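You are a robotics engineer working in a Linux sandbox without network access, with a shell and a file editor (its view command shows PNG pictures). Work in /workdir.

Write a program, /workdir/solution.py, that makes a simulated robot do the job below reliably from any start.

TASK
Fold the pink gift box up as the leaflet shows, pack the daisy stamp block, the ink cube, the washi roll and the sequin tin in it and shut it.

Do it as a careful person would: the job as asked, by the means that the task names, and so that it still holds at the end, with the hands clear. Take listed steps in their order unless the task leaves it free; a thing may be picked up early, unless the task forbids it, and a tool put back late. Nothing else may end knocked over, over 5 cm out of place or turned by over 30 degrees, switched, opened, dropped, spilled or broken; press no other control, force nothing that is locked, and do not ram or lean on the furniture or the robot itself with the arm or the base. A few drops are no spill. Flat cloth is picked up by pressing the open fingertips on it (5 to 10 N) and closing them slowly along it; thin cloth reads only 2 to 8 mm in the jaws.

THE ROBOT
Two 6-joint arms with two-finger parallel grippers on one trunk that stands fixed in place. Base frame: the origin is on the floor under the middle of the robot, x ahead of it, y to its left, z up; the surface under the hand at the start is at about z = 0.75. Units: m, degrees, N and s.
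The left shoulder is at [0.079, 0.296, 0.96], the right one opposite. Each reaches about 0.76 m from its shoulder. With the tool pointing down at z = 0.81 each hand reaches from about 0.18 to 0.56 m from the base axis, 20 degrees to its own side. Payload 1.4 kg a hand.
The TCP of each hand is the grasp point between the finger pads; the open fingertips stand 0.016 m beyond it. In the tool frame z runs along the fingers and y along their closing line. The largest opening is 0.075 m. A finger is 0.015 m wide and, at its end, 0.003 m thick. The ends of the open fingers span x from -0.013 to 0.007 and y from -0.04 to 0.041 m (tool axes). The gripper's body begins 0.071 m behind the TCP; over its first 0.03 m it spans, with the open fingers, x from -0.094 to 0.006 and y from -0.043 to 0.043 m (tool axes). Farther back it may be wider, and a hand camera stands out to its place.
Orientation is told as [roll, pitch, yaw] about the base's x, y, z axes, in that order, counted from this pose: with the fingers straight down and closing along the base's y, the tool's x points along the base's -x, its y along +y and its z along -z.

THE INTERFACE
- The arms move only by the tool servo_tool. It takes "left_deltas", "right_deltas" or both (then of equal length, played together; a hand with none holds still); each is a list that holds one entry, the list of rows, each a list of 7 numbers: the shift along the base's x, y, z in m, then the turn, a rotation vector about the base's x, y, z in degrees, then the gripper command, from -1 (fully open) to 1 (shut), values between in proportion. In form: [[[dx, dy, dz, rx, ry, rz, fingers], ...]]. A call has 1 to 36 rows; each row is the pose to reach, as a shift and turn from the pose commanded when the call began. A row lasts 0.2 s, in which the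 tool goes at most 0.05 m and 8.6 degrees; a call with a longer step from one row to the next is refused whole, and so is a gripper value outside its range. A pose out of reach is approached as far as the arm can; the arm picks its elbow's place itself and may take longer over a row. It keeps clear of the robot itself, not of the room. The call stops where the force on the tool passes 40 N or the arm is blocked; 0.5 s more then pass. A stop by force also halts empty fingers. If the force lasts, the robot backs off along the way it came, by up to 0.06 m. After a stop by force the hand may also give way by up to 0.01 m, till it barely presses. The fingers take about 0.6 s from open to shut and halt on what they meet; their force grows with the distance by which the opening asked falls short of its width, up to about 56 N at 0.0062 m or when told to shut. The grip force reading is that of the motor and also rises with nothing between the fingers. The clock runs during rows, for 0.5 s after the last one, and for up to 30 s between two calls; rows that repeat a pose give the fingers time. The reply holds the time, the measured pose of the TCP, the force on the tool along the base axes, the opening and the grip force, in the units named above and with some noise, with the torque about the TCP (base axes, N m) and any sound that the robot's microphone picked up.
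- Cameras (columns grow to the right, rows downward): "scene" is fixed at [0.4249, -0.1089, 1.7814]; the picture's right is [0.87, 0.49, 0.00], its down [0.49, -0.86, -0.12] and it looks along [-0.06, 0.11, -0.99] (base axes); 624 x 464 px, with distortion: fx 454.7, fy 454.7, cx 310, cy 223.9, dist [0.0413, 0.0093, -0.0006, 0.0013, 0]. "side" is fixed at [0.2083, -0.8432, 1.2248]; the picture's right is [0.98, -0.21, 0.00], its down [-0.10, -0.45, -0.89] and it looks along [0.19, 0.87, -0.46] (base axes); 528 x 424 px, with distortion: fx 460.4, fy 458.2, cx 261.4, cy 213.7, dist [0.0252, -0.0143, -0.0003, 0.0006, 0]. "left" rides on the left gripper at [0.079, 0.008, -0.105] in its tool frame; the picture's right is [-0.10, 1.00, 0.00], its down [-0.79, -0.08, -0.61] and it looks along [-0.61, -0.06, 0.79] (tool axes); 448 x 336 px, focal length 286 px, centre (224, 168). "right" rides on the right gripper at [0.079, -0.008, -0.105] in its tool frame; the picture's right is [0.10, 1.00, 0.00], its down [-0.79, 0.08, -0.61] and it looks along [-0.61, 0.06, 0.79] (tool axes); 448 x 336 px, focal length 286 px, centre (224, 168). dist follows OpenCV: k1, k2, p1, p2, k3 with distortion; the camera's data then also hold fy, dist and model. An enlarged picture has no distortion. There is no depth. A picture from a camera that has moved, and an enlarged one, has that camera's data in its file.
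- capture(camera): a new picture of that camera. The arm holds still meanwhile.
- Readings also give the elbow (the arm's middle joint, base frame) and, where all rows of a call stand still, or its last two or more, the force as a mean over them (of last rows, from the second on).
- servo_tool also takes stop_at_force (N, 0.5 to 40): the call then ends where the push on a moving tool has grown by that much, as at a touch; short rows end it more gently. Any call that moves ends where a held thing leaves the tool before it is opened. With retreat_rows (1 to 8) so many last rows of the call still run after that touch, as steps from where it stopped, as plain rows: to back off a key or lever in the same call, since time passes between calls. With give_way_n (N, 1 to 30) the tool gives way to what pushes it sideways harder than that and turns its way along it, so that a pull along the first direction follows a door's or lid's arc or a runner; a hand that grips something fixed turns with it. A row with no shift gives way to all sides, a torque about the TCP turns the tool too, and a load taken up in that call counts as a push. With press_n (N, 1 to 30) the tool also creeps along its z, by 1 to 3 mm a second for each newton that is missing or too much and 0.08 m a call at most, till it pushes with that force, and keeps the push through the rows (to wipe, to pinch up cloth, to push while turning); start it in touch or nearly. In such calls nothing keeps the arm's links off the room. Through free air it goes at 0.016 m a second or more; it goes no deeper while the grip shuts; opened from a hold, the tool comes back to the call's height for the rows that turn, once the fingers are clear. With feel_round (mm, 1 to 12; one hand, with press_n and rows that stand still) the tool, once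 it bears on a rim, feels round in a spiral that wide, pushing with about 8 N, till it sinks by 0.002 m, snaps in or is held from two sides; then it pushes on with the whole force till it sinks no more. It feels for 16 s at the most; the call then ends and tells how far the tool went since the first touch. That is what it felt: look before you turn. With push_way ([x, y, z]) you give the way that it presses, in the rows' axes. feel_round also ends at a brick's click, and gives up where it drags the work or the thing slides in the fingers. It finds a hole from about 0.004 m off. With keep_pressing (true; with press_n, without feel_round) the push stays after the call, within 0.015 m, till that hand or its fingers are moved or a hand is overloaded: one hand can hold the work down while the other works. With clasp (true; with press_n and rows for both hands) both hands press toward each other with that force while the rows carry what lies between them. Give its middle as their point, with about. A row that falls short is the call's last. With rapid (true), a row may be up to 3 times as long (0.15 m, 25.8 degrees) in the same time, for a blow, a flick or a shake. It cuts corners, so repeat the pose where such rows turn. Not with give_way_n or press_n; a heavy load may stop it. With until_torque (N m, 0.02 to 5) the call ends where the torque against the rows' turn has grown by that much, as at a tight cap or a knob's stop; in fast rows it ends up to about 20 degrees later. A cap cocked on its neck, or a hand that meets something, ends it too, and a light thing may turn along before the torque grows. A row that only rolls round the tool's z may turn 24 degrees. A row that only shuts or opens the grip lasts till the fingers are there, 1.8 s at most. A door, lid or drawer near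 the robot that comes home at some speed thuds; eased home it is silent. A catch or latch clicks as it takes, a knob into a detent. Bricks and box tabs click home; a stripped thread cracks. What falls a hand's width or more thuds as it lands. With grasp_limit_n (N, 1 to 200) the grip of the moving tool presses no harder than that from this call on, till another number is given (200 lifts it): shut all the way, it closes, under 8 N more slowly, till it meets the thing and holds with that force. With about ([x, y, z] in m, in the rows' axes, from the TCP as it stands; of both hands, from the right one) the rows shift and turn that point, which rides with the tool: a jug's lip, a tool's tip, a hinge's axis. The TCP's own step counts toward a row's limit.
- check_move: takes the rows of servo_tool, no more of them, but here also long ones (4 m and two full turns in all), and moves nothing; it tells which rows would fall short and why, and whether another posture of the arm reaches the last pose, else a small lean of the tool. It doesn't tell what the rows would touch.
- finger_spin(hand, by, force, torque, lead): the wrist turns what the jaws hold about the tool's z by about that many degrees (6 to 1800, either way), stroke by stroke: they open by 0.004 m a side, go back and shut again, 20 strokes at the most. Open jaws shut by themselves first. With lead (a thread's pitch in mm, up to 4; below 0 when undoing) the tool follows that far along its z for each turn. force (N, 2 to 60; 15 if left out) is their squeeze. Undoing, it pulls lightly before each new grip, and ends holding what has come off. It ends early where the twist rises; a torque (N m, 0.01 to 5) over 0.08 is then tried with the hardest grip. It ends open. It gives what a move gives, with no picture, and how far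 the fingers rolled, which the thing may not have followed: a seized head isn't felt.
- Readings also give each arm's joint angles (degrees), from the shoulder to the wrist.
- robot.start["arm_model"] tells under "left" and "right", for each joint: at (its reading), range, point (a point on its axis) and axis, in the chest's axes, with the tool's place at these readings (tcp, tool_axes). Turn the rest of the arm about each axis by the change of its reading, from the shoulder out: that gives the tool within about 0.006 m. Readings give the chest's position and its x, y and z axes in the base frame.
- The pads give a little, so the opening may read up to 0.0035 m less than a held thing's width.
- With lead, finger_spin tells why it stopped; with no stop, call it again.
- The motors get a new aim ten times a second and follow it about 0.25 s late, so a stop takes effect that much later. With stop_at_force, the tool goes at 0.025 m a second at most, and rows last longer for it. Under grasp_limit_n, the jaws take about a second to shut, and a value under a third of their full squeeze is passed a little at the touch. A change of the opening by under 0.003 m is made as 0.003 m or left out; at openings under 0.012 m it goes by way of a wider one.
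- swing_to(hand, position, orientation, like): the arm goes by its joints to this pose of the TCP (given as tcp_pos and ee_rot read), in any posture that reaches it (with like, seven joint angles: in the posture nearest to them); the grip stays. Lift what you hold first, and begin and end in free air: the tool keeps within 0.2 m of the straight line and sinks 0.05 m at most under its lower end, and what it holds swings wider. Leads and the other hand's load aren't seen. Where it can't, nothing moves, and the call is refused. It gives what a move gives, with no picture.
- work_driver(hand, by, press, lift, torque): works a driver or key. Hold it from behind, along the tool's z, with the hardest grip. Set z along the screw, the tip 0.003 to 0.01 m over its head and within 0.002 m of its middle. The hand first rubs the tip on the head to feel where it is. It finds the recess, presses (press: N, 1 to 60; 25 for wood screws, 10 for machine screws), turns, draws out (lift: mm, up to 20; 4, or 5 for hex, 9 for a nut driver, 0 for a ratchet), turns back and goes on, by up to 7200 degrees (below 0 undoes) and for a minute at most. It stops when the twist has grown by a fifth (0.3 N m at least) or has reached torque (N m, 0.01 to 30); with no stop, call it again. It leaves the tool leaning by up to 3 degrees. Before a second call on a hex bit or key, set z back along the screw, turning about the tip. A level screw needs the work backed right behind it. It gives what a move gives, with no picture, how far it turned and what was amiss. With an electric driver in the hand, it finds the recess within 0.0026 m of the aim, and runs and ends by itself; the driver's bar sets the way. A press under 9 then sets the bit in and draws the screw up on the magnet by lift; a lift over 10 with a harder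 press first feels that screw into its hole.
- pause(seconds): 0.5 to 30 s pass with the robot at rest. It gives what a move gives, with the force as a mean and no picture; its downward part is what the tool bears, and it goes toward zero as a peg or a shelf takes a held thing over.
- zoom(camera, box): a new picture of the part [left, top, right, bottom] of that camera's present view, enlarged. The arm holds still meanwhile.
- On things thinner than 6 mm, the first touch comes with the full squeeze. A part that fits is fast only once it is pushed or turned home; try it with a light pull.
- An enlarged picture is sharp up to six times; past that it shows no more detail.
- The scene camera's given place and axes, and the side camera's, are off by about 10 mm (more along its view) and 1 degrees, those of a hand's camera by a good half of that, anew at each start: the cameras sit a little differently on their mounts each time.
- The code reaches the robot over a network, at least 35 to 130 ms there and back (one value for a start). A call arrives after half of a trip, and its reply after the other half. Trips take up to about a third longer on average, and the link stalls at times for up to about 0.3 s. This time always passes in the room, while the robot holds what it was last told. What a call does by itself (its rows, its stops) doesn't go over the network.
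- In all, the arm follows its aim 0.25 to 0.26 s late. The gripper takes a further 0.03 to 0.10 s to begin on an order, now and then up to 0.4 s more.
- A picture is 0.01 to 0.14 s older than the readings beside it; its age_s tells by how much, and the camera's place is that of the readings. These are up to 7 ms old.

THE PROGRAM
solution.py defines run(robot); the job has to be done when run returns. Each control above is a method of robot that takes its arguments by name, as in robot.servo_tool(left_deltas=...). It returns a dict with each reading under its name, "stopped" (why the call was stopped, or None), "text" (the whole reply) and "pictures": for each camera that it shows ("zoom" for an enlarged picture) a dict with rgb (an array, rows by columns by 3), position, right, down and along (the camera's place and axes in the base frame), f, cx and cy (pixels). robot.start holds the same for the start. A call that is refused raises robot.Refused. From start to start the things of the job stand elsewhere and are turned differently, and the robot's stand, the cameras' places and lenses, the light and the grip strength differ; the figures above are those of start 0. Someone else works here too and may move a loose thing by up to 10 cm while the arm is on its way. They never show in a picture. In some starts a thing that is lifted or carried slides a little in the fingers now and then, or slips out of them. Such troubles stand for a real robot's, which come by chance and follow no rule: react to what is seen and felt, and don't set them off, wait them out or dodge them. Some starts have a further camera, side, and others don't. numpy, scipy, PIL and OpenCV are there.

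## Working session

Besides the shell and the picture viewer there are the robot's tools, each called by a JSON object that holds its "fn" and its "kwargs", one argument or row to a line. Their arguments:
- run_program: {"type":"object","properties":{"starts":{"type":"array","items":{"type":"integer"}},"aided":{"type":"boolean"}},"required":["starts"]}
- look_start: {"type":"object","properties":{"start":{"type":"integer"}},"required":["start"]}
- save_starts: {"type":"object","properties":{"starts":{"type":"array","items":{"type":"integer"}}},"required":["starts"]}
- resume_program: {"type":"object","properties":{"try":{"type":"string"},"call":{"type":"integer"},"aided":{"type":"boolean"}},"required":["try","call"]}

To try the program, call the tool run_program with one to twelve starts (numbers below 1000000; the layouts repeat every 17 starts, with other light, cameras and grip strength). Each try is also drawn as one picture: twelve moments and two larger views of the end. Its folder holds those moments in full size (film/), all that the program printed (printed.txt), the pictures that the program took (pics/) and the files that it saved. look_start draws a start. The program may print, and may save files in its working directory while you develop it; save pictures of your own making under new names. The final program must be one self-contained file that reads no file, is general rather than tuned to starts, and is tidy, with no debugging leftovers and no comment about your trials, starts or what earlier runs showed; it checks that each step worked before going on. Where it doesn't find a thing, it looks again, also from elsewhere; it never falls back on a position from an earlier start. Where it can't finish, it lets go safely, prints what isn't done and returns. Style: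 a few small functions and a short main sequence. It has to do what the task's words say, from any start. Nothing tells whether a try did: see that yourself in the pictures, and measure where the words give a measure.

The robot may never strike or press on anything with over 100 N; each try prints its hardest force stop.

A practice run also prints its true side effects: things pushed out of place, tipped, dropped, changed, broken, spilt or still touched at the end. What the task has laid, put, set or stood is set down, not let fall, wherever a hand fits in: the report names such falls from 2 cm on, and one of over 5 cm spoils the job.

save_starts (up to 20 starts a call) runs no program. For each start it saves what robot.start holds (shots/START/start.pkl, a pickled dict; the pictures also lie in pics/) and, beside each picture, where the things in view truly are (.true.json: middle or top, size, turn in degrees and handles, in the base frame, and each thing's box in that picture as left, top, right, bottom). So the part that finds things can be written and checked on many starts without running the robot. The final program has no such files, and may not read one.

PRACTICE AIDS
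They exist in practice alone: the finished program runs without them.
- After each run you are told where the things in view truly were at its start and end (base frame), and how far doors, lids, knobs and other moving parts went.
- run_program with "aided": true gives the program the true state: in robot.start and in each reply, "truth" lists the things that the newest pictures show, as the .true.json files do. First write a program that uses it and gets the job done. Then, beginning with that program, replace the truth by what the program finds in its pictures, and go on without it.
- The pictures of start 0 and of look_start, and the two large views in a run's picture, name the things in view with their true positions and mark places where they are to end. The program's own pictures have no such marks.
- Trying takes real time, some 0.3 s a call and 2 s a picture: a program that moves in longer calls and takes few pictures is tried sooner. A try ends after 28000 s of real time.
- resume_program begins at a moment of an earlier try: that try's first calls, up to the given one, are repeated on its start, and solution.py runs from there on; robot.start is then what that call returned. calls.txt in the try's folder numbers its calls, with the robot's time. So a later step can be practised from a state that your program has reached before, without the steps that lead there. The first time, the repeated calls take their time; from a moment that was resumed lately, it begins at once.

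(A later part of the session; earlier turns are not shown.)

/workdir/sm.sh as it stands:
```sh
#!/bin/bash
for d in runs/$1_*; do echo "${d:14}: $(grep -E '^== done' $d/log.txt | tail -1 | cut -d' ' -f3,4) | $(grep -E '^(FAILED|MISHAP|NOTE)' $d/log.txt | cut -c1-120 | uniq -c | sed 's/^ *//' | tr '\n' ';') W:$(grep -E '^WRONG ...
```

```bash
cd /workdir && ./sm.sh 112 2>&1 | head -100; wc -l src/*.py
```

```text
44: 3 fold_front | 2 MISHAP the near wing would not stand up |  the right hand could not bear down ['stroke', 'prise', 'press'];1 MISHAP the near wing would not stand up |  the right hand could not bear down ['coax', 'prise', 'press'];4 MISHAP the near wing would not stand up |  the right hand could not bear down ['stroke', 'press'];1 MISHAP the near wing would not stand up |  the right arm was held up ['stroke', 'go', 'play'];4 MISHAP the near wing would not stand up |  the right hand could not bear down ['lay_over', 'press'];1 FAILED fold_lid_flaps Stuck('the near wing would not stand up') ; W:
51: 7 shut_lid |  W:
55: 0 prepare | 1 MISHAP the near side would not stand up |  the right arm was held up ['stroke', 'prise', 'go', 'play'];1 MISHAP the near side would not stand up |  the right arm was held up ['stroke', 'go', 'play'];1 MISHAP the near side would not stand up |  the right arm was held up ['lay_over', 'play'];1 FAILED fold_sides Stuck('the near side would not stand up') ; W:
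56: 7 shut_lid |  W:
57: 1 fold_sides | 1 FAILED fold_ears Stuck('the far front ear would not stay in') ; W:far front ear,far front ear,far front ear,far front ear,
58: 7 shut_lid |  W:place,back,
59: 7 shut_lid |  W:near front ear,
60: 7 shut_lid |  W:
61: 1 fold_sides | 1 FAILED fold_ears Stuck('the near back ear would not stay in') ; W:far side,near side,near back ear,near side,near back ear,near side,near back ear,near side,near back ear,near side,
63: 1 fold_sides | 1 FAILED fold_ears Stuck('the near front ear would not stay in') ; W:near front ear,near front ear,near front ear,near front ear,
64: 7 shut_lid | 1 MISHAP the far side would not stand up |  the right arm was held up ['lay_over', 'play']; W:far side,
71: 7 shut_lid |  W:top,lid,back,
   81 src/a_geom.py
  303 src/b_arm.py
   69 src/c_box.py
  356 src/d_eye.py
   78 src/dev.py
  721 src/e_steps.py
 1608 total
```

```bash
cd /workdir && cat src/a_geom.py src/b_arm.py
```

```text
"""Fold the pink gift box, pack the four craft things in it and shut it.

Lengths are in mm, angles in degrees, forces in N. The world frame is the robot's
base frame lifted to the table top.
"""
import re
from contextlib import suppress
from itertools import count, cycle

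import cv2
import numpy as np
from numpy.linalg import inv, norm
from scipy.optimize import least_squares
from scipy.spatial.distance import cdist
from scipy.spatial.transform import Rotation

X, Y, Z = np.eye(3)
DOWN = np.diag([-1.0, 1.0, -1.0])


class Stuck(Exception):
    """A step cannot be carried out."""


# ---------------------------------------------------------------- geometry

def world(metres):
    return np.array(metres) * 1000 - 750 * Z


def turn(axis, degrees):
    return cv2.Rodrigues(np.asarray(axis, float) * np.radians(degrees))[0]


def rotvec(R):
    return np.degrees(Rotation.from_matrix(R).as_rotvec())


def yaw_of(T):
    return np.degrees(np.arctan2(T[1, 0], T[0, 0]))


def pose(at=(0, 0, 0), R=np.eye(3)):
    T = np.eye(4)
    T[:3, :3], T[:3, 3] = R, at
    return T


def about(point, axis, degrees):
    R = turn(axis, degrees)
    return pose(point - R @ point, R)


def nudge(x):
    return pose(x[:3], turn(x[3:], 1))


def between(A, B):
    """Shift and rotation vector that lead from pose A to pose B."""
    return np.r_[B[:3, 3] - A[:3, 3], rotvec(B[:3, :3] @ A[:3, :3].T)]


def advance(A, step):
    return pose(A[:3, 3] + step[:3], turn(step[3:], 1) @ A[:3, :3])


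def apply(T, points):
    return np.asarray(points, float) @ T[:3, :3].T + T[:3, 3]


def sin(degrees):
    return np.sin(np.radians(degrees))


def cos(degrees):
    return np.cos(np.radians(degrees))


def stated_pose(picture):
    axes = np.c_[picture["right"], picture["down"], picture["along"]]
    return pose(world(picture["position"]), Rotation.from_matrix(axes).as_matrix())


# ---------------------------------------------------------------- the arms

JOINTS = [0, 1, 3, 4, 5, 6]
STIFFNESS = np.radians([80, 80, 80, 10, 10, 10]) * 1000  # N mm per degree
FRICTION = np.array([0.37, 0.31, 0.33, 0.8, 0.85, 0.9])  # degrees that a joint trails
FRICTION_PER_LEVER = np.array([0, 2.33, 2.3, 5, 5, 0]) / 1000
SAG_PER_LEVER = np.array([0, 2.5, 0, 9, 13, 0]) / 1000
FLEX = np.array([0.06, 0.05, 0.05, 0.9, 1, 0.9]) / 1000  # degrees per N mm that the readings miss
BACKLASH = 0.11
MOST_LEAD = 30  # degrees by which a push may turn the commanded pose
# Spread of what is calibrated: joint zeros, joint gains, arm base, camera mount.
ERROR_SPREAD = np.r_[[1.5] * 3, [4] * 3, [0.5] * 6, [20] * 3, [1.5] * 3, [0.5] * 6]
TIPS = pose(16 * Z)
HAND = [(6, -43, -75), (6, 43, -75), (-97, -43, -75), (-97, 43, -75), (79, 0, -105)]
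TRUNK = 188  # the hand has to stay ahead of this x
PARKED = np.array([-50, 10, 90, 75, 90, 0])


def in_short_steps(last, rows):
    steps = []
    for goal, fingers in rows:
        step = between(last, goal)
        n = int(max(norm(step[:3]) / 48, norm(step[3:]) / 8.2)) + 1
        steps += [(advance(last, step * (k + 1) / n), fingers) for k in range(n)]
        last = goal
    return steps


class Arm:
    """A soft arm, steered by where its fingertips truly are.

    Moves are given in `frame`. They lead the point between the fingertips or, with
    finger = 1 or -1, the tip on that side of the tool's y.
    """

    def __init__(self, robot, name):
        self.robot, self.name, self.reply = robot, name, robot.start
        model, chest = robot.start["arm_model"][name], world(robot.start["chest position"])
        self.home, ranges, points, axes = (np.array(model[key])[JOINTS]
                                           for key in ("at", "range", "point", "axis"))
        self.low, self.high = ranges.T
        self.low[2] = 38  # a straighter elbow does not follow its commands
        self.points, self.axes = points * 1000 + chest, axes / norm(axes, axis=1)[:, None]
        tool_axes = Rotation.from_matrix(np.transpose(model["tool_axes"])).as_matrix()
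        self.tool = self.command = pose(np.array(model["tcp"]) * 1000 + chest, tool_axes)
        self.mount = self.stated_mount = inv(self.tool) @ stated_pose(robot.start["pictures"][name])
        self.errors, self.frame = np.zeros(len(ERROR_SPREAD)), np.eye(4)
        self.q, self.way, self.trim = self.home.copy(), np.zeros(6), np.zeros(6)
        self.gap, self.finger, self.push, self.clicked = 75.0, 0, np.zeros(3), False
        self.rows, self.at_rest, self.squeeze, self.adrift, self.other = [], [], 25, False, None

    def chain(self, q):
        """The TCP as the robot reads it, and each joint's place and axis."""
        T, points, axes = np.eye(4), [], []
        for point, axis, angle in zip(self.points, self.axes, q - self.home):
            points.append(apply(T, point))
            axes.append(T[:3, :3] @ axis)
            T = T @ about(point, axis, angle)
        return T @ self.tool, np.array(points), np.array(axes)

    def torques(self, q, point, force):
        T, points, axes = self.chain(q)
        return force @ np.cross(axes, apply(T, point) - points).T

    def true_tool(self, q, way=0, errors=None):
        e = self.errors if errors is None else errors
        slack = SAG_PER_LEVER * self.torques(q, (-44, 0, -120), -Z) - BACKLASH * way
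        q = q + slack + e[:6] + e[6:12] * np.radians(q - self.home)
        return pose(400 * X) @ nudge(e[12:18]) @ pose(-400 * X) @ self.chain(q)[0]

    def true_camera(self, q, way, errors):
        return self.true_tool(q, way, errors) @ nudge(errors[18:]) @ self.mount

    def solve(self, goal, q, true=True):
        """Joint readings that bring the TCP to the goal, and what is then missing."""
        low, high = (self.low + 3, self.high - 3) if true else (self.low - 30, self.high + 30)
        for _ in range(40):
            T, points, axes = self.chain(q)
            miss = between(self.true_tool(q) if true else T, goal) * [1, 1, 1, 2, 2, 2]
            if norm(miss) < 0.03:
                break
            J = np.c_[np.radians(np.cross(axes, T[:3, 3] - points)), 2 * axes].T
            for joint in (2, 5, 3, 0):
                step = np.linalg.solve(J.T @ J + 0.003 * np.eye(6), J.T @ miss)
                if q[joint] == (high if step[joint] > 0 else low)[joint]:
                    J[:, joint] = 0
            step /= max(1, abs(step).max() / 15)
            q = np.clip(q + step, low, high)
        return q, norm(miss)

    def reaches(self, T):
        q, miss = self.solve(T @ inv(TIPS), self.home)
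        return miss < 1 and apply(self.chain(q)[0], HAND)[:, 0].min() > TRUNK

    def offset(self, point):
        """How far the hand's body truly is from where it is read, with the fingers at a point."""
        q = self.solve(pose(point, DOWN), self.home)[0]
        return apply(self.true_tool(q) - self.chain(q)[0], -75 * Z)

    def first_reachable(self, frame, points, turns):
        """The first of the turns in which the fingertips reach all points."""
        for R in turns:
            if all(self.reaches(frame @ pose(at, R)) for at in points):
                return R
        raise Stuck(f"the {self.name} hand cannot reach")

    def heading(self, point):
        return np.degrees(np.arctan2(point[1] - self.points[0, 1], point[0] - self.points[0, 0]))

    def read(self, key):
        return np.array(self.reply[f"{self.name}_{key}"])

    def joints(self):
        R = Rotation.from_euler("xyz", self.read("ee_rot"), degrees=True).as_matrix() @ DOWN
        return self.solve(pose(world(self.read("tcp_pos")), R), self.read("joint angles")[JOINTS], False)[0]

    def opening(self):
        return self.read("opening") * 1000

    def led(self):
        return TIPS @ pose(self.finger * self.gap / 2 * Y)

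    def aim(self, q=None):
        return inv(self.frame) @ self.true_tool(self.q if q is None else q) @ self.led()

    def at(self):
        return self.aim(self.joints() - FLEX * self.load())[:3, 3]

    def levers(self):
        """The joint torques for a push of 1 N along x, y and z."""
        return self.torques(self.q + self.errors[:6], self.led()[:3, 3], np.eye(3))

    def load(self):
        torques = self.push @ self.levers()
        return torques / max(1, norm(torques * (1 / STIFFNESS + FLEX) @ self.chain(self.q)[2]) / MOST_LEAD)

    def queue(self, q, grip=None):
        """Add a row that leads the joints by their friction and by the push that is wanted."""
        self.way = np.clip(self.way + 12 * (q - self.q), -1, 1)
        self.trim *= np.exp(-abs(q - self.q) / 6)
        self.q = q
        lead = self.friction() * self.way + self.trim + self.load() * (1 / STIFFNESS + FLEX)
        goal = self.chain(np.clip(q + lead, self.low + 1, self.high - 1))[0]
        self.rows.append((goal, np.clip(1 - (self.gap if grip is None else grip) / 37.5, -1, 1)))

    def friction(self):
        return FRICTION + FRICTION_PER_LEVER * abs(self.torques(self.q, (-44, 0, -131), -Z))

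    def plan(self, at=None, R=None, gap=None, push=None, grip=None, pace=12, rows=1):
        """Queue a straight move; what is left out stays. `grip` is an opening asked short of `gap`."""
        first, gap0, push0 = self.aim(), self.gap, self.push
        step = between(first, pose(first[:3, 3] if at is None else at, first[:3, :3] if R is None else R))
        gap = gap0 if gap is None else gap
        push = push0 if push is None else self.frame[:3, :3] @ push
        n = int(np.ceil(max(rows, norm(step[:3]) / pace, norm(step[3:]) / min(pace / 2.5, 8),
                            abs(gap - gap0) / min(pace, 20), norm((push - push0) / [1.2, 1.2, 4]))))
        for t in np.arange(1, n + 1) / n:
            self.gap, self.push = gap0 + (gap - gap0) * t, push0 + (push - push0) * t
            q, miss = self.solve(self.frame @ advance(first, step * t) @ inv(self.led()), self.q)
            if miss > 2: log('IK short', self.name, round(miss), q)  #dev
            if miss > 15:
                raise Stuck(f"the {self.name} hand cannot reach")
            self.queue(q, grip)
        return self

    def play(self, squeeze=25):
        """Send the queued rows; go on where card merely slid from the grip."""
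        rows, self.rows, self.squeeze, stops = self.rows, [], squeeze, 0
        while rows:
            rows, self.at_rest = in_short_steps(self.command, rows), []
            done, self.at_rest = self.send(rows[:36]), rows[-1:]
            (goal, fingers), rows, text = rows[done - 1], rows[done:], self.reply["text"]
            if "left the tool" in text and stops < 8:
                step, stops = between(self.command, goal), stops + 1
                rows[:0] = [(advance(self.command, step * (k + 1) / 8), fingers) for k in range(8)]
            elif "would meet" in text and norm(between(self.command, self.at_rest[0][0])) < 40:
                return
            elif "would meet" in text or self.reply["stopped"]:
                self.q, self.push, self.way, self.trim = self.joints(), 0 * Z, np.zeros(6), np.zeros(6)
                self.at_rest = [(self.command, fingers)]
                raise Stuck(f"the {self.name} arm was held up")

    def send(self, rows):
        """Make one call, keep track of the commanded pose and tell how many rows were played."""
        deltas = [np.r_[between(self.command, T) / [1e3, 1e3, 1e3, 1, 1, 1], fingers].tolist() for T, fingers in rows]
        self.reply = self.other.reply = self.robot.servo_tool(**{f"{self.name}_deltas": [deltas]},
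                                                              grasp_limit_n=self.squeeze)
        remarks(self.reply)  #dev
        text, poses = self.reply["text"], [self.command, *(T for T, _ in rows)]
        ended = re.search(r"stopped in row (\d+)|row (\d+): the arm would meet[^;]*; short by ([\d.]+)", text)
        done = int(ended[1] or ended[2]) if ended else len(rows)
        self.command, self.clicked = poses[done], self.clicked or "click" in text
        self.adrift |= bool(self.reply["stopped"]) or "out of reach" in text
        if self.reply["stopped"]:
            self.recover(poses[done - 1:done + 1])
        elif ended:
            back = between(poses[done], poses[done - 1])
            self.command = advance(poses[done], back * min(1, 1000 * float(ended[3]) / (norm(back[:3]) + 0.1)))
        return done

    def recover(self, step):
        """A stop sets both arms' commands to where they stood; the moving one has run on a little since."""
        first, last = (self.solve(T, self.q, False)[0] for T in step)
        run_on = np.clip(1.25 * (last - first), -self.friction(), self.friction())
        self.command, other, reply = self.chain(self.joints() - run_on)[0], self.other, self.reply
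        other.command, other.adrift, other.rows = other.chain(other.joints())[0], True, other.at_rest
        other.play(other.squeeze)
        self.reply = reply

    def go(self, *args, squeeze=25, **kwargs):
        self.plan(*args, **kwargs).play(squeeze)

    def follow(self, at, R=None, gap=None, more=0, least=-8, most=8):
        """A short move that pushes harder, within limits, as far as the card has kept the fingers from their aim."""
        axes = self.frame[:3, :3]
        levers = axes.T @ self.levers()
        give = np.radians(levers / STIFFNESS) @ levers.T + np.eye(3)
        push = self.push @ axes + more + np.linalg.solve(give, self.aim()[:3, 3] - self.at())
        self.go(at, R, gap, np.clip(push, least, most), rows=2)

    def settle(self, within=1.2):
        """Trim away what friction has left between the aim and the readings."""
        for _ in range(3):
            if norm(self.at() - self.aim()[:3, 3]) < within:
                break
            miss, friction = self.q - self.joints(), self.friction()
            held = friction * self.way + self.trim + miss
            off = abs(miss) > [0.05, 0.05, 0.07, 0.12, 0.15, 0.3]
            self.way = np.where(off, np.sign(miss), self.way)
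            trim = np.where(held * self.way > 0.6 * friction, held, 0.85 * friction * self.way)
            self.trim = np.where(off, np.clip(trim - friction * self.way, -friction, friction), self.trim)
            self.go()

    def swing(self, q, height):
        """Queue a move through free air, joint by joint, that stays above a height."""
        first = self.q
        n = int(abs(q - first).max() / 5) + 2
        for t in np.arange(1, n + 1) / n:
            self.queue(self.raised(first + (q - first) * (0.5 - cos(180 * t) / 2), height))

    def raised(self, q, height):
        T = self.true_tool(q)
        return self.solve(pose(max(0, height - (T @ TIPS)[2, 3]) * Z) @ T, q)[0]

    def rise(self, height):
        """Go up into free air. After a stop the commanded pose is unknown, so it is set anew there."""
        self.push = 0 * Z
        self.swing(self.raised(self.q, height), -50)
        if self.adrift:
            self.play()
            position = self.command[:3, 3] / 1000 + 0.75 * Z
            orientation = Rotation.from_matrix(self.command[:3, :3] @ DOWN).as_euler("xyz", degrees=True)
            with suppress(self.robot.Refused):
                self.reply = self.robot.swing_to(hand=self.name, like=self.read("joint angles").tolist(),
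                                                 position=position.tolist(), orientation=orientation.tolist())
                remarks(self.reply)  #dev
                self.adrift = False

    def travel(self, frame, at, R, gap, finger=0, height=100):
        """Rise, cross over at a safe height and come down to a pose in a new frame."""
        self.rise(height)
        self.frame, self.gap, self.finger = frame, gap, finger
        q, miss = self.solve(frame @ pose(at, R) @ inv(self.led()), self.home)
        if miss > 15:
            raise Stuck(f"the {self.name} hand cannot reach")
        self.swing(self.raised(q, height), height)
        self.plan().go(at, R, rows=2)

    def ease(self):
        """Stop pushing, then stop gripping."""
        if self.push.any():
            self.go(push=0 * Z)
        if self.read("grasp_force") > 3:
            self.go(gap=min(75, self.opening() + 14), rows=3)

    def park(self):
        if abs(self.q - PARKED).max() > 1:
            self.ease()
            self.rise(200)
            self.gap = 75
            self.swing(PARKED, 180)
            self.play()

    def press(self, force):
        """Bear down. Where the robot takes that for a block, a lighter push has to do."""
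        for share in 1, 0.8, 0.65:
            with suppress(Stuck):
                self.go(push=-share * force * Z)
                if self.read("ft_force")[2] < 34:
                    return
        raise Stuck(f"the {self.name} hand could not bear down")

    def touch(self, **grip):
        """Come down until the fingers bear, and take where they stand as the aim."""
        x, y, z = self.aim()[:3, 3]
        for height in np.arange(z - 3, -30, -3):
            self.go((x, y, height), **grip)
            if self.read("ft_force")[2] > 2 and self.at()[2] - self.aim()[2, 3] > 4:
                self.q = self.joints()
                return
        raise Stuck("the fingers found nothing to bear on")
```

```bash
cd /workdir && cat src/c_box.py src/d_eye.py
```

```text
# ---------------------------------------------------------------- the box
# In the box's frame x points to the side that is far from the robot, y to the front wall.

def mirrored(half):
    return half + [(-x, y) for x, y in half[::-1]]


def cut_pattern():
    """Each panel's parent, the way it sticks out, its crease's place that way, its outline."""
    panels = {
        "base": (None, Y, 0, mirrored([(96.5, -86.5), (96.5, 86.5)])),
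        "front": ("base", Y, 86.5, mirrored([(97.7, 86.5), (97.7, 134.7)])),
        "top": ("front", Y, 134.7, mirrored([(93.5, 134.7), (93.5, 141.3)])),
        "inner": ("top", Y, 141.3, mirrored([(93.5, 141.3), (91, 186.5), (70, 186.5),
                                             (70, 189.3), (36, 189.3), (36, 186.5)])),
        "back": ("base", -Y, 86.5, mirrored([(96.5, -134.7), (96.5, -86.5)])),
        "lid": ("back", -Y, 134.7, mirrored([(92.3, -297.5), (92.3, -134.7)])),
        "flap": ("lid", -Y, 297.5, mirrored([(76, -336.5), (87.5, -297.5)])),
    }
    for s, which in ((1, "far"), (-1, "near")):
        side = f"{which} side"
        for name, parent, out, crease, outline in (
                ("side", "base", s * X, 96.5, [(96.5, -83.3), (144.5, -83.3), (144.5, 83.3), (96.5, 83.3)]),
                ("front ear", side, Y, 83.3,
                 [(99.5, 83.3), (142.6, 83.3), (142.6, 122), (133, 142.3), (99.5, 142.3)]),
                ("back ear", side, -Y, 83.3,
                 [(99.5, -138.3), (133, -138.3), (142.6, -119), (142.6, -83.3), (99.5, -83.3)]),
                ("wing", "lid", s * X, 92.3, [(92.3, -290), (132, -274.5), (132, -184), (125, -170),
                                              (116, -156), (105, -145.5), (92.3, -140)])):
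            panels[f"{which} {name}"] = (parent, out, crease, [(s * x, y) for x, y in outline][::s])
    return panels


PANELS = cut_pattern()
SLOTS = [[(a, 77.5), (a, 81.7), (b, 81.7), (b, 77.5)] for a, b in ((35, 71.2), (-71.2, -35))]
HALF_CARD = 1.5


def inside(outline, points):
    a = np.array(outline)
    d, y = np.roll(a, -1, 0) - a, points[:, 1, None] - a[:, 1]
    crossed = ((y < 0) != (y < d[:, 1])) & (points[:, 0, None] < a[:, 0] + y * d[:, 0] / (d[:, 1] + 1e-9))
    return crossed.sum(1) % 2 == 1


def rim_points():
    """Points round all panels: place, outward normal, panel number, whether the edge is cut."""
    outlines = [panel[3] for panel in PANELS.values()]
    found = []
    for number, outline in [*enumerate(outlines), *((0, slot) for slot in SLOTS)]:
        corners = np.c_[outline, np.zeros(len(outline))]
        for a, edge in zip(corners, np.roll(corners, -1, 0) - corners):
            n = int(norm(edge) / 4)
            found += [(a + edge * (k + 0.5) / n, np.cross(edge, Z) / norm(edge), number) for k in range(n)]
    points, normals, numbers = map(np.array, zip(*found))
    beyond = sum(inside(outline, points + 0.2 * normals).astype(int) for outline in outlines + SLOTS)
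    return points, normals, numbers, beyond != 1


RIM, RIM_NORMAL, RIM_PANEL, RIM_CUT = rim_points()


def panel_poses(place, angles):
    poses = {None: place @ pose(HALF_CARD * Z)}
    for name, (parent, out, crease, _) in PANELS.items():
        poses[name] = poses[parent] @ about(crease * out, np.cross(out, Z), angles[name])
    return np.array([poses[name] for name in PANELS])


# ---------------------------------------------------------------- seeing

class View:
    """A picture, with the place of its camera and maps for finding the card's edges."""

    def __init__(self, picture, camera):
        self.rgb, self.camera = picture["rgb"], camera
        self.focal, self.centre = picture["f"], np.array([picture["cx"], picture["cy"]])
        r, g, b = cv2.GaussianBlur(self.rgb.astype(np.float32), (0, 0), 0.7).transpose(2, 0, 1)
        self.tint = 0.65 * r + 0.35 * b - g
        self.pink = self.tint / (g + 20)
        dark = cv2.morphologyEx(np.uint8(r < 62), cv2.MORPH_OPEN, np.ones((7, 7)))
        self.clear = 1 - cv2.dilate(dark, np.ones((9, 9))).astype(np.float32)

    def hide(self, joints):
        """Leave out what an arm with these joints covers."""
        joints = apply(inv(self.camera), joints)
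        for link in zip(joints, joints[1:]):
            width = 100 * self.focal / np.mean(link, 0)[2]
            cv2.polylines(self.clear, [np.int32(self.pixels(np.array(link)))], False, 0, int(width))

    def pixels(self, points):
        """Where points given in the camera's frame appear."""
        return points[..., :2] / np.maximum(points[..., 2:], 1) * self.focal + self.centre

    def nearest_edges(self, pixels, normals, reach):
        """How far along each normal the pink ends; very far where it does not."""
        t = np.arange(-reach - 3, reach + 3.1, 0.5)
        line = pixels[:, None] + normals[:, None] * t[:, None]
        tint, pink, clear = (sample(image, line) for image in (self.tint, self.pink, self.clear))
        drop = 1 - (0.6 * tint[:, 8:-4] + 0.4 * tint[:, 10:-2]) / np.maximum(tint[:, 2:-10], 1)
        slope = tint[:, 4:-8] - tint[:, 8:-4]
        good = (slope >= np.roll(slope, 1, 1)) & (slope > np.roll(slope, -1, 1)) & (slope > 2)
        good &= (pink[:, :-12] > 0.1) & (clear[:, 6:-6] + clear[:, 12:] > 1.99) & (drop > 0.3)
        merit = good * (1 + np.minimum(drop, 0.8) - 0.5 * abs(t[6:-6]) / reach)
        near = merit.argmax(1)[:, None] + np.arange(3, 9)
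        weight = np.take_along_axis(np.maximum(-np.diff(tint), 1e-6), near, 1)
        return np.where(good.any(1), (weight * t[near]).sum(1) / weight.sum(1) + 0.25, 1e4)


def sample(image, pixels):
    return cv2.remap(image, np.float32(pixels - 0.5), None, cv2.INTER_LINEAR)


def on_rim(poses, offset=0):
    """The rim points on the faces that the camera sees; poses and points are in its frame."""
    facing = -np.sign((poses[:, :3, 2] * poses[:, :3, 3]).sum(1))
    points = RIM + offset + HALF_CARD * facing[RIM_PANEL, None] * Z
    return np.einsum("nij,nj->ni", poses[RIM_PANEL, :3, :3], points) + poses[RIM_PANEL, :3, 3]


def card_depth(poses, points):
    """At what fraction of the way to each point the line of sight first meets card."""
    depth = np.full(len(points), np.inf)
    for back, panel in zip(inv(poses), PANELS.values()):
        rays = points @ back[:3, :3].T
        t = (np.sign(back[2, 3]) * HALF_CARD - back[2, 3]) / (rays[:, 2] + 1e-9)
        met = (t > 0) & inside(panel[3], back[:3, 3] + rays * t[:, None])
        depth[met] = np.minimum(depth, t)[met]
    return depth


def measure_edges(view, poses, reach):
    """The rim points that should show as an edge: number, pixel, normal, offset of the edge seen."""
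    points, outer = on_rim(poses), on_rim(poses, 4 * RIM_NORMAL)
    pixels = view.pixels(points)
    normals = (view.pixels(on_rim(poses, np.cross(Z, RIM_NORMAL))) - pixels) @ [[0, -1], [1, 0]]
    normals /= norm(normals, axis=1)[:, None] + 1e-9
    width = ((view.pixels(outer) - pixels) * normals).sum(1)
    normals *= np.sign(width)[:, None]
    cut_shows = RIM_CUT & (((outer - points) * points).sum(1) < -norm(points, axis=1))
    shown = (card_depth(poses, points) > 1 - 2 / norm(points, axis=1)) & (points[:, 2] > 30)
    shown &= (cut_shows | np.isinf(card_depth(poses, outer))) & (abs(width) > 0.5)
    shown = np.flatnonzero(shown & (sample(view.clear, pixels[None])[0] > 0.99))
    offsets = view.nearest_edges(pixels[shown], normals[shown], reach) if len(shown) else np.zeros(0)
    return shown, pixels[shown], normals[shown], offsets


def fit_edges(views, model, spread, x, reaches):
    """Fit x so that model(x), the panel poses in each view's frame, lies on the edges seen.

    Returns x and a score: the edges met less half of those missed.
    """
    for reach in reaches:
        now, moved = model(x), [model(x + 0.01 * e) for e in np.eye(len(x))]
        J, offsets = [], []
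        for k, view in enumerate(views):
            shown, pixels, normals, offset = measure_edges(view, now[k], reach)
            J.append([((view.pixels(on_rim(m[k])[shown]) - pixels) * normals).sum(1) * 100 for m in moved])
            offsets.append(offset)
        J, offsets, step = np.hstack(J).T, np.hstack(offsets), 0 * x
        for sharpness in range(2, 8):
            weight = (2 / reach / (1 + ((offsets - J @ step) * sharpness / reach) ** 2)) ** 2
            known = J.T @ (J * weight[:, None]) + np.diag(spread ** -2.0)
            step = np.linalg.solve(known, J.T @ (weight * offsets) - x / spread ** 2)
        x = x + step
    met = abs(offsets - J @ step) < 1.5
    return x, met.sum() - 0.5 * (~met).sum()


CELL = 4
GRID = np.stack(np.meshgrid(np.arange(0, 900, CELL), np.arange(-800, 600, CELL), [0], indexing="ij"), -1)[:, :, 0]


def from_above(view, image, height, grid=GRID):
    return sample(image, view.pixels(apply(inv(view.camera), grid + height * Z)))


# How far the scene camera, then each view from a hand, may be shifted and turned.
CAMERA_SPREAD = [1, 1, 0.1, 0.01, 0.01, 0.01] + [1.5, 1.5, 1.5, 0.4, 0.4, 0.4] * 2
# Creases that move together, and how they may stand.
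STATES = {"front": [("front", "top", "inner"), (0, 0, 0), (0, 16, 0), (25, 16, 0), (50, 16, 0),
                    (52, 55, 10), (52, 55, 55), (90, 82, 97)],
          "lid": [("lid", "back", "flap"), (94, 88, 86), (86, 89, 90), (75, 89, 80),
                  *((lid, back, 70) for lid in (0, 20, 40, 60) for back in (35, 60, 85))]}


class Bench:
    """The robot's arms and cameras, and what is known of the box."""

    def __init__(self, robot):
        self.robot, self.left, self.right = robot, Arm(robot, "left"), Arm(robot, "right")
        self.left.other, self.right.other = self.right, self.left
        self.scene, self.scene_fix = robot.start["pictures"]["scene"], np.eye(4)
        self.place, self.angles = np.eye(4), dict.fromkeys(PANELS, 0.0)

    def scene_view(self, points=None):
        """An undistorted picture from the scene camera, enlarged to the given points."""
        size = np.array(self.scene["rgb"].shape[1::-1])
        corners = np.array([0 * size, size])
        if points is not None:
            whole = View(self.scene, self.scene_fix @ stated_pose(self.scene))
            pixels = whole.pixels(apply(inv(whole.camera), points))
            corners = np.clip([pixels.min(0) - 25, pixels.max(0) + 25], [[0], [40]], [size - 40, size])
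        picture = self.robot.zoom(camera="scene", box=corners.astype(int).ravel().tolist())["pictures"]["zoom"]
        view = View(picture, self.scene_fix @ stated_pose(picture))
        for arm in self.left, self.right:
            view.hide(arm.chain(arm.q)[1][1:4])
        return view

    def hand_view(self, arm):
        picture = self.robot.capture(camera=arm.name)["pictures"][arm.name]
        posture = arm.solve(stated_pose(picture) @ inv(arm.stated_mount), arm.q, False)[0], arm.way
        view = View(picture, arm.true_camera(*posture, arm.errors))
        view.posture = posture
        return view

    def crease(self, name):
        """A frame on a panel's crease: x points into the parent panel, z out of its inner face."""
        parent, out, distance, _ = PANELS[name]
        T = panel_poses(self.place, self.angles)[list(PANELS).index(parent)]
        return T @ pose(distance * out, np.c_[-out, np.cross(out, Z), Z])

    def card(self):
        return on_rim(panel_poses(self.place, self.angles))

    def middle(self, name):
        """A panel's middle in the box's frame."""
        return apply(inv(self.place), self.card()[RIM_PANEL == list(PANELS).index(name)].mean(0))

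    def search(self, view, turns=180):
        """Where the box lies roughly, by its shape from above."""
        seen = np.float32(from_above(view, view.pink, 3) > 0.15) - 0.5 * from_above(view, view.clear, 3)
        slant = (self.place - view.camera)[:2, 3] / view.camera[2, 3]
        matches = []
        for yaw in yaw_of(self.place) + np.arange(-turns, turns, 4):
            shape = np.zeros((181, 181), np.float32)
            for T, panel in zip(panel_poses(pose(R=turn(Z, yaw)), self.angles), PANELS.values()):
                corners = panel[3] @ T[:3, :2].T + T[:3, 3]
                cv2.fillPoly(shape, [np.int32((corners[:, :2] + corners[:, 2:] * slant)[:, ::-1] / CELL + 90.5)], 1)
            overlap = cv2.filter2D(seen, -1, shape, borderType=cv2.BORDER_CONSTANT)
            matches.append((overlap.max(), yaw, overlap.argmax()))
        _, yaw, cell = max(matches)
        return pose(GRID.reshape(-1, 3)[cell], turn(Z, yaw))

    def guesses(self, name):
        """How a crease, and those that move with it, may stand."""
        if name in STATES:
            return [dict(zip(STATES[name][0], state)) for state in STATES[name][1:]]
        parent = PANELS[name][0]
        return [{name: angle, **({parent: self.angles[parent]} if "ear" in name else {})} for angle in range(0, 91, 10)]

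    def fit(self, views, place, guess):
        """The score, place and crease angles of the box that fits the views best, near a guess."""
        angles = {**self.angles, **guess}
        names = [name for name in PANELS if name in guess or "ear" in name or angles[name] > 5]
        spread = np.r_[20, 20, 8, [12 if name in guess else 3 for name in names], CAMERA_SPREAD[:6 * len(views)]]

        def box(x):
            changed = {name: angles[name] + change for name, change in zip(names, x[3:])}
            return place @ pose((x[0], x[1], 0), turn(Z, x[2])), {**angles, **changed}

        def model(x):
            poses, errors = panel_poses(*box(x)), x[3 + len(names):].reshape(-1, 6)
            return [inv(view.camera @ nudge(error)) @ poses for view, error in zip(views, errors)]

        x, score = fit_edges(views, model, spread, 0 * spread, (30, 20, 12, 7, 4, 3))
        place, angles = box(x)
        self.last_x = {**getattr(self, 'last_x', {}), score: x[9 + len(names):]}  #dev
        return score, place, {name: angles[name] for name in guess}

    def look(self, name=None, *hand_views):
        """Measure where the box lies and how far a crease is folded, from above and from the hands."""
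        views = [self.scene_view(self.card()), *hand_views]
        keep('look', views=[(cv2.imencode('.jpg', v.rgb, [1, 97])[1].ravel(), v.focal, v.centre, v.camera) for v in views], place=self.place, angles=dict(self.angles), name=name, truth=self.robot.truth, to_mine=getattr(self, 'to_mine', None), joints=[a.chain(a.q)[1] for a in (self.left, self.right)])  #dev
        self.last_x = {}  #dev
        found = self.search(views[0], 32)
        places = [self.place, found] if norm(between(self.place, found)) > 20 else [self.place]
        if len(places) > 1: log('  elsewhere?', between(self.place, found))  #dev
        fits = [self.fit(views, place, guess) for place in places for guess in (self.guesses(name) if name else [{}])]
        score, place, angles = max(fits, key=lambda fit: fit[0])
        if score < 20:
            log('  look#%d low' % _kept[0], score)  #dev
            raise Stuck("the box is not seen as it should be")
        self.place = place
        self.angles.update(angles)
        report(self, list(angles), score, self.last_x[score])  #dev
        return views[0]

    def let_go(self):
        """Take both hands off the work. A hand that is held up on its way tries once more."""
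        for move in Arm.ease, Arm.park, Arm.park:
            for arm in self.left, self.right:
                with suppress(Stuck):
                    move(arm)


def find_blank(bench):
    """Find the flat blank exactly, and true the scene camera up on it."""
    view = bench.scene_view(apply(bench.place, RIM))

    def place(x):
        return bench.place @ pose((x[0], x[1], 0), turn(Z, x[2]))

    x, score = fit_edges([view], lambda x: [inv(view.camera @ nudge(x[3:])) @ panel_poses(place(x), bench.angles)],
                         np.r_[50, 50, 20, 10, 10, 20, 1, 1, 0.5], np.zeros(9), (20, 12, 7, 4, 3, 3))
    log('blank', place(x)[:2, 3], x, score)  #dev
    if score < 150:
        raise Stuck("the flat box was not found")
    bench.place, bench.scene_fix = place(x), view.camera @ nudge(x[3:]) @ inv(view.camera) @ bench.scene_fix


def true_mount(views, mount):
    """Where the camera sits on the hand, from where it sees the corners of the open fingertips."""
    corners = np.array([[6.4, -38.7, 15], [6.4, 38.7, 15]])
    red = np.float32(np.percentile([view.rgb[..., 0] for view in views], 60, axis=0))
    window = np.stack(np.meshgrid(np.arange(-35, 35, 0.25), np.arange(-45, 45, 0.25)), -1)

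    def expected(x):
        return views[0].pixels(apply(inv(pose(x[:3], turn(Z, x[3])) @ mount), corners))

    seen = []
    for pixel in expected(np.zeros(4)):
        patch = sample(red, pixel + window)
        parts = cv2.connectedComponents(np.uint8(patch < (patch[-1].min() + np.median(patch[:40])) / 2))[1]
        finger = parts == parts[-1, patch[-1].argmin()]
        top = finger.any(1).argmax()
        seen.append(pixel + [window[top, finger[top + 6], 0].mean(), window[top, 0, 1]])
    x = least_squares(lambda x: (expected(x) - seen).ravel(), np.zeros(4)).x
    log('mount', x)  #dev
    return pose(x[:3], turn(Z, x[3])) @ mount


def calibrate(bench, arm, viewpoints):
    """Learn from views of the flat blank how far the arm's readings are off."""
    place, flat, views = bench.place, panel_poses(bench.place, bench.angles), []
    for at, R in viewpoints:
        arm.travel(np.eye(4), at, R, 75, height=90)
        views.append(bench.hand_view(arm))
    arm.park()
    bench.look()
    if norm(between(place, bench.place)) > 2.5:
        raise Stuck("the box was moved")
    arm.mount = true_mount(views, arm.mount)

    def refit(errors, count, reaches):
        def model(x):
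            return [inv(arm.true_camera(*view.posture, x)) @ flat for view in views[:count]]
        errors, score = fit_edges(views[:count], model, ERROR_SPREAD, errors, reaches)
        return score, tuple(errors)

    wrist_errors = [np.r_[0, 0, 0, a, b, np.zeros(19)] for a in (-5, 0, 5) for b in (-4, 0, 4)]
    score, errors = max(refit(errors, 2, (40, 30, 20, 12, 7, 4)) for errors in wrist_errors)
    for count in range(3, len(views) + 1):
        score, errors = refit(np.array(errors), count, (25, 12, 6, 3))
        log(score, end=' ')  #dev
    log('cal', arm.name, np.array(errors))  #dev
    if score < 70 * len(views):
        raise Stuck(f"the {arm.name} hand could not be trued up")
    arm.errors = np.array(errors)


# Log ratios red/green and green/blue, counted from those of the table.
COLOURS = {"table": (0, 0), "board": (0.14, 0.26), "card": (0.36, -0.08), "card in shade": (0.6, 0.05),
           "daisy stamp block": (0.28, 0.32), "sequin tin": (0.07, 0.5),
           "ink cube": (-0.36, -0.42), "washi roll": (-0.33, 0.4)}
# Width of each thing, and how far down from its top it keeps its colour.
THINGS = {"daisy stamp block": (45, 14), "ink cube": (34, 9), "washi roll": (46, 19), "sequin tin": (42, 0)}
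SQUARE = "daisy stamp block", "ink cube"
BOARD, HEIGHT = 9, 19  # how high the board and the things are


def colour_mask(view, name):
    logs = np.log(cv2.GaussianBlur(np.float32(view.rgb), (0, 0), 0.8) + 8)
    ratios = logs[..., :2] - logs[..., 1:]

    def commonest(colour):
        lit = ratios[view.clear > 0]
        for spread in (0.12, 0.08, 0.06, 0.04, 0.04):
            colour = np.median([colour, *lit[norm(lit - colour, axis=1) < spread][::20]], axis=0)
        return colour

    ratios -= commonest((0.05, 0.09))
    ratios *= np.clip(norm(COLOURS["board"]) / norm(commonest(COLOURS["board"])), 0.8, 1.3)
    nearest = np.argmin([norm(ratios - colour, axis=2) for colour in COLOURS.values()], 0)
    return np.float32(nearest == list(COLOURS).index(name))


def find_thing(bench, view, name):
    """The pose of a thing's foot, or None where it is not seen whole."""
    width, depth = THINGS[name]
    mask = colour_mask(view, name)
    cell = cv2.blur(from_above(view, mask, BOARD + HEIGHT), (width // CELL,) * 2).argmax()
    patch = (GRID[:121, :121] - GRID[60, 60]) / CELL + GRID.reshape(-1, 3)[cell]
    patch[..., 2] = BOARD if inside(cv2.convexHull(bench.board)[:, 0], patch[60])[60] else HALF_CARD
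    foot = np.ones(patch.shape[:2], np.uint8)
    for height in (HEIGHT, HEIGHT - depth):
        seen = cv2.blur(from_above(view, mask, height, patch), (3, 3)) > 0.5
        seen = cv2.morphologyEx(np.uint8(seen), cv2.MORPH_CLOSE, np.ones((9, 9)))
        outlines = cv2.findContours(seen, cv2.RETR_EXTERNAL, cv2.CHAIN_APPROX_NONE)[0]
        if not outlines:
            return None
        foot *= cv2.fillConvexPoly(0 * seen, cv2.convexHull(max(outlines, key=len)), 1)
    if not 0.45 < foot.sum() / width ** 2 < 1.35:
        return None
    points = patch[foot > 0]
    return pose(points.mean(0), turn(Z, cv2.minAreaRect(np.float32(points[:, :2]))[2]))


def find_room(bench):
    """Find the table's near edge and the board. Away from the robot, the table is free as far as the blank lies."""
    view, (x, y) = bench.scene_view(), bench.place[:2, 3]
    shade = np.log(from_above(view, np.float32(view.rgb[..., 1]), 0) + 10)[:, abs(GRID[0, :, 1] - y) < 350]
    steps, places = np.median(abs(shade[2:] - shade[:-2]), axis=1), GRID[1:-1, 0, 0]
    steps *= (x - 300 < places) & (places < x - 155)
    bench.edge = places[steps > 0.5 * steps.max()].max()
    bench.far = apply(bench.place, RIM)[:, 0].max()
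    wood = np.uint8(cv2.blur(from_above(view, colour_mask(view, "board"), 8), (3, 3)) > 0.4)
    near = (GRID[..., 0] > bench.edge) & (norm(GRID - apply(bench.place, 300 * Y), axis=2) < 400)
    _, parts, stats, _ = cv2.connectedComponentsWithStats(wood * near)
    if len(stats) < 2:
        raise Stuck("the board with the things was not found")
    bench.board = GRID[parts == 1 + stats[1:, cv2.CC_STAT_AREA].argmax()][:, :2]
    log('room', bench.edge, round(bench.far), len(bench.board), bench.board.mean(0), bench.board[bench.board[:, 1].argmin()])  #dev
```

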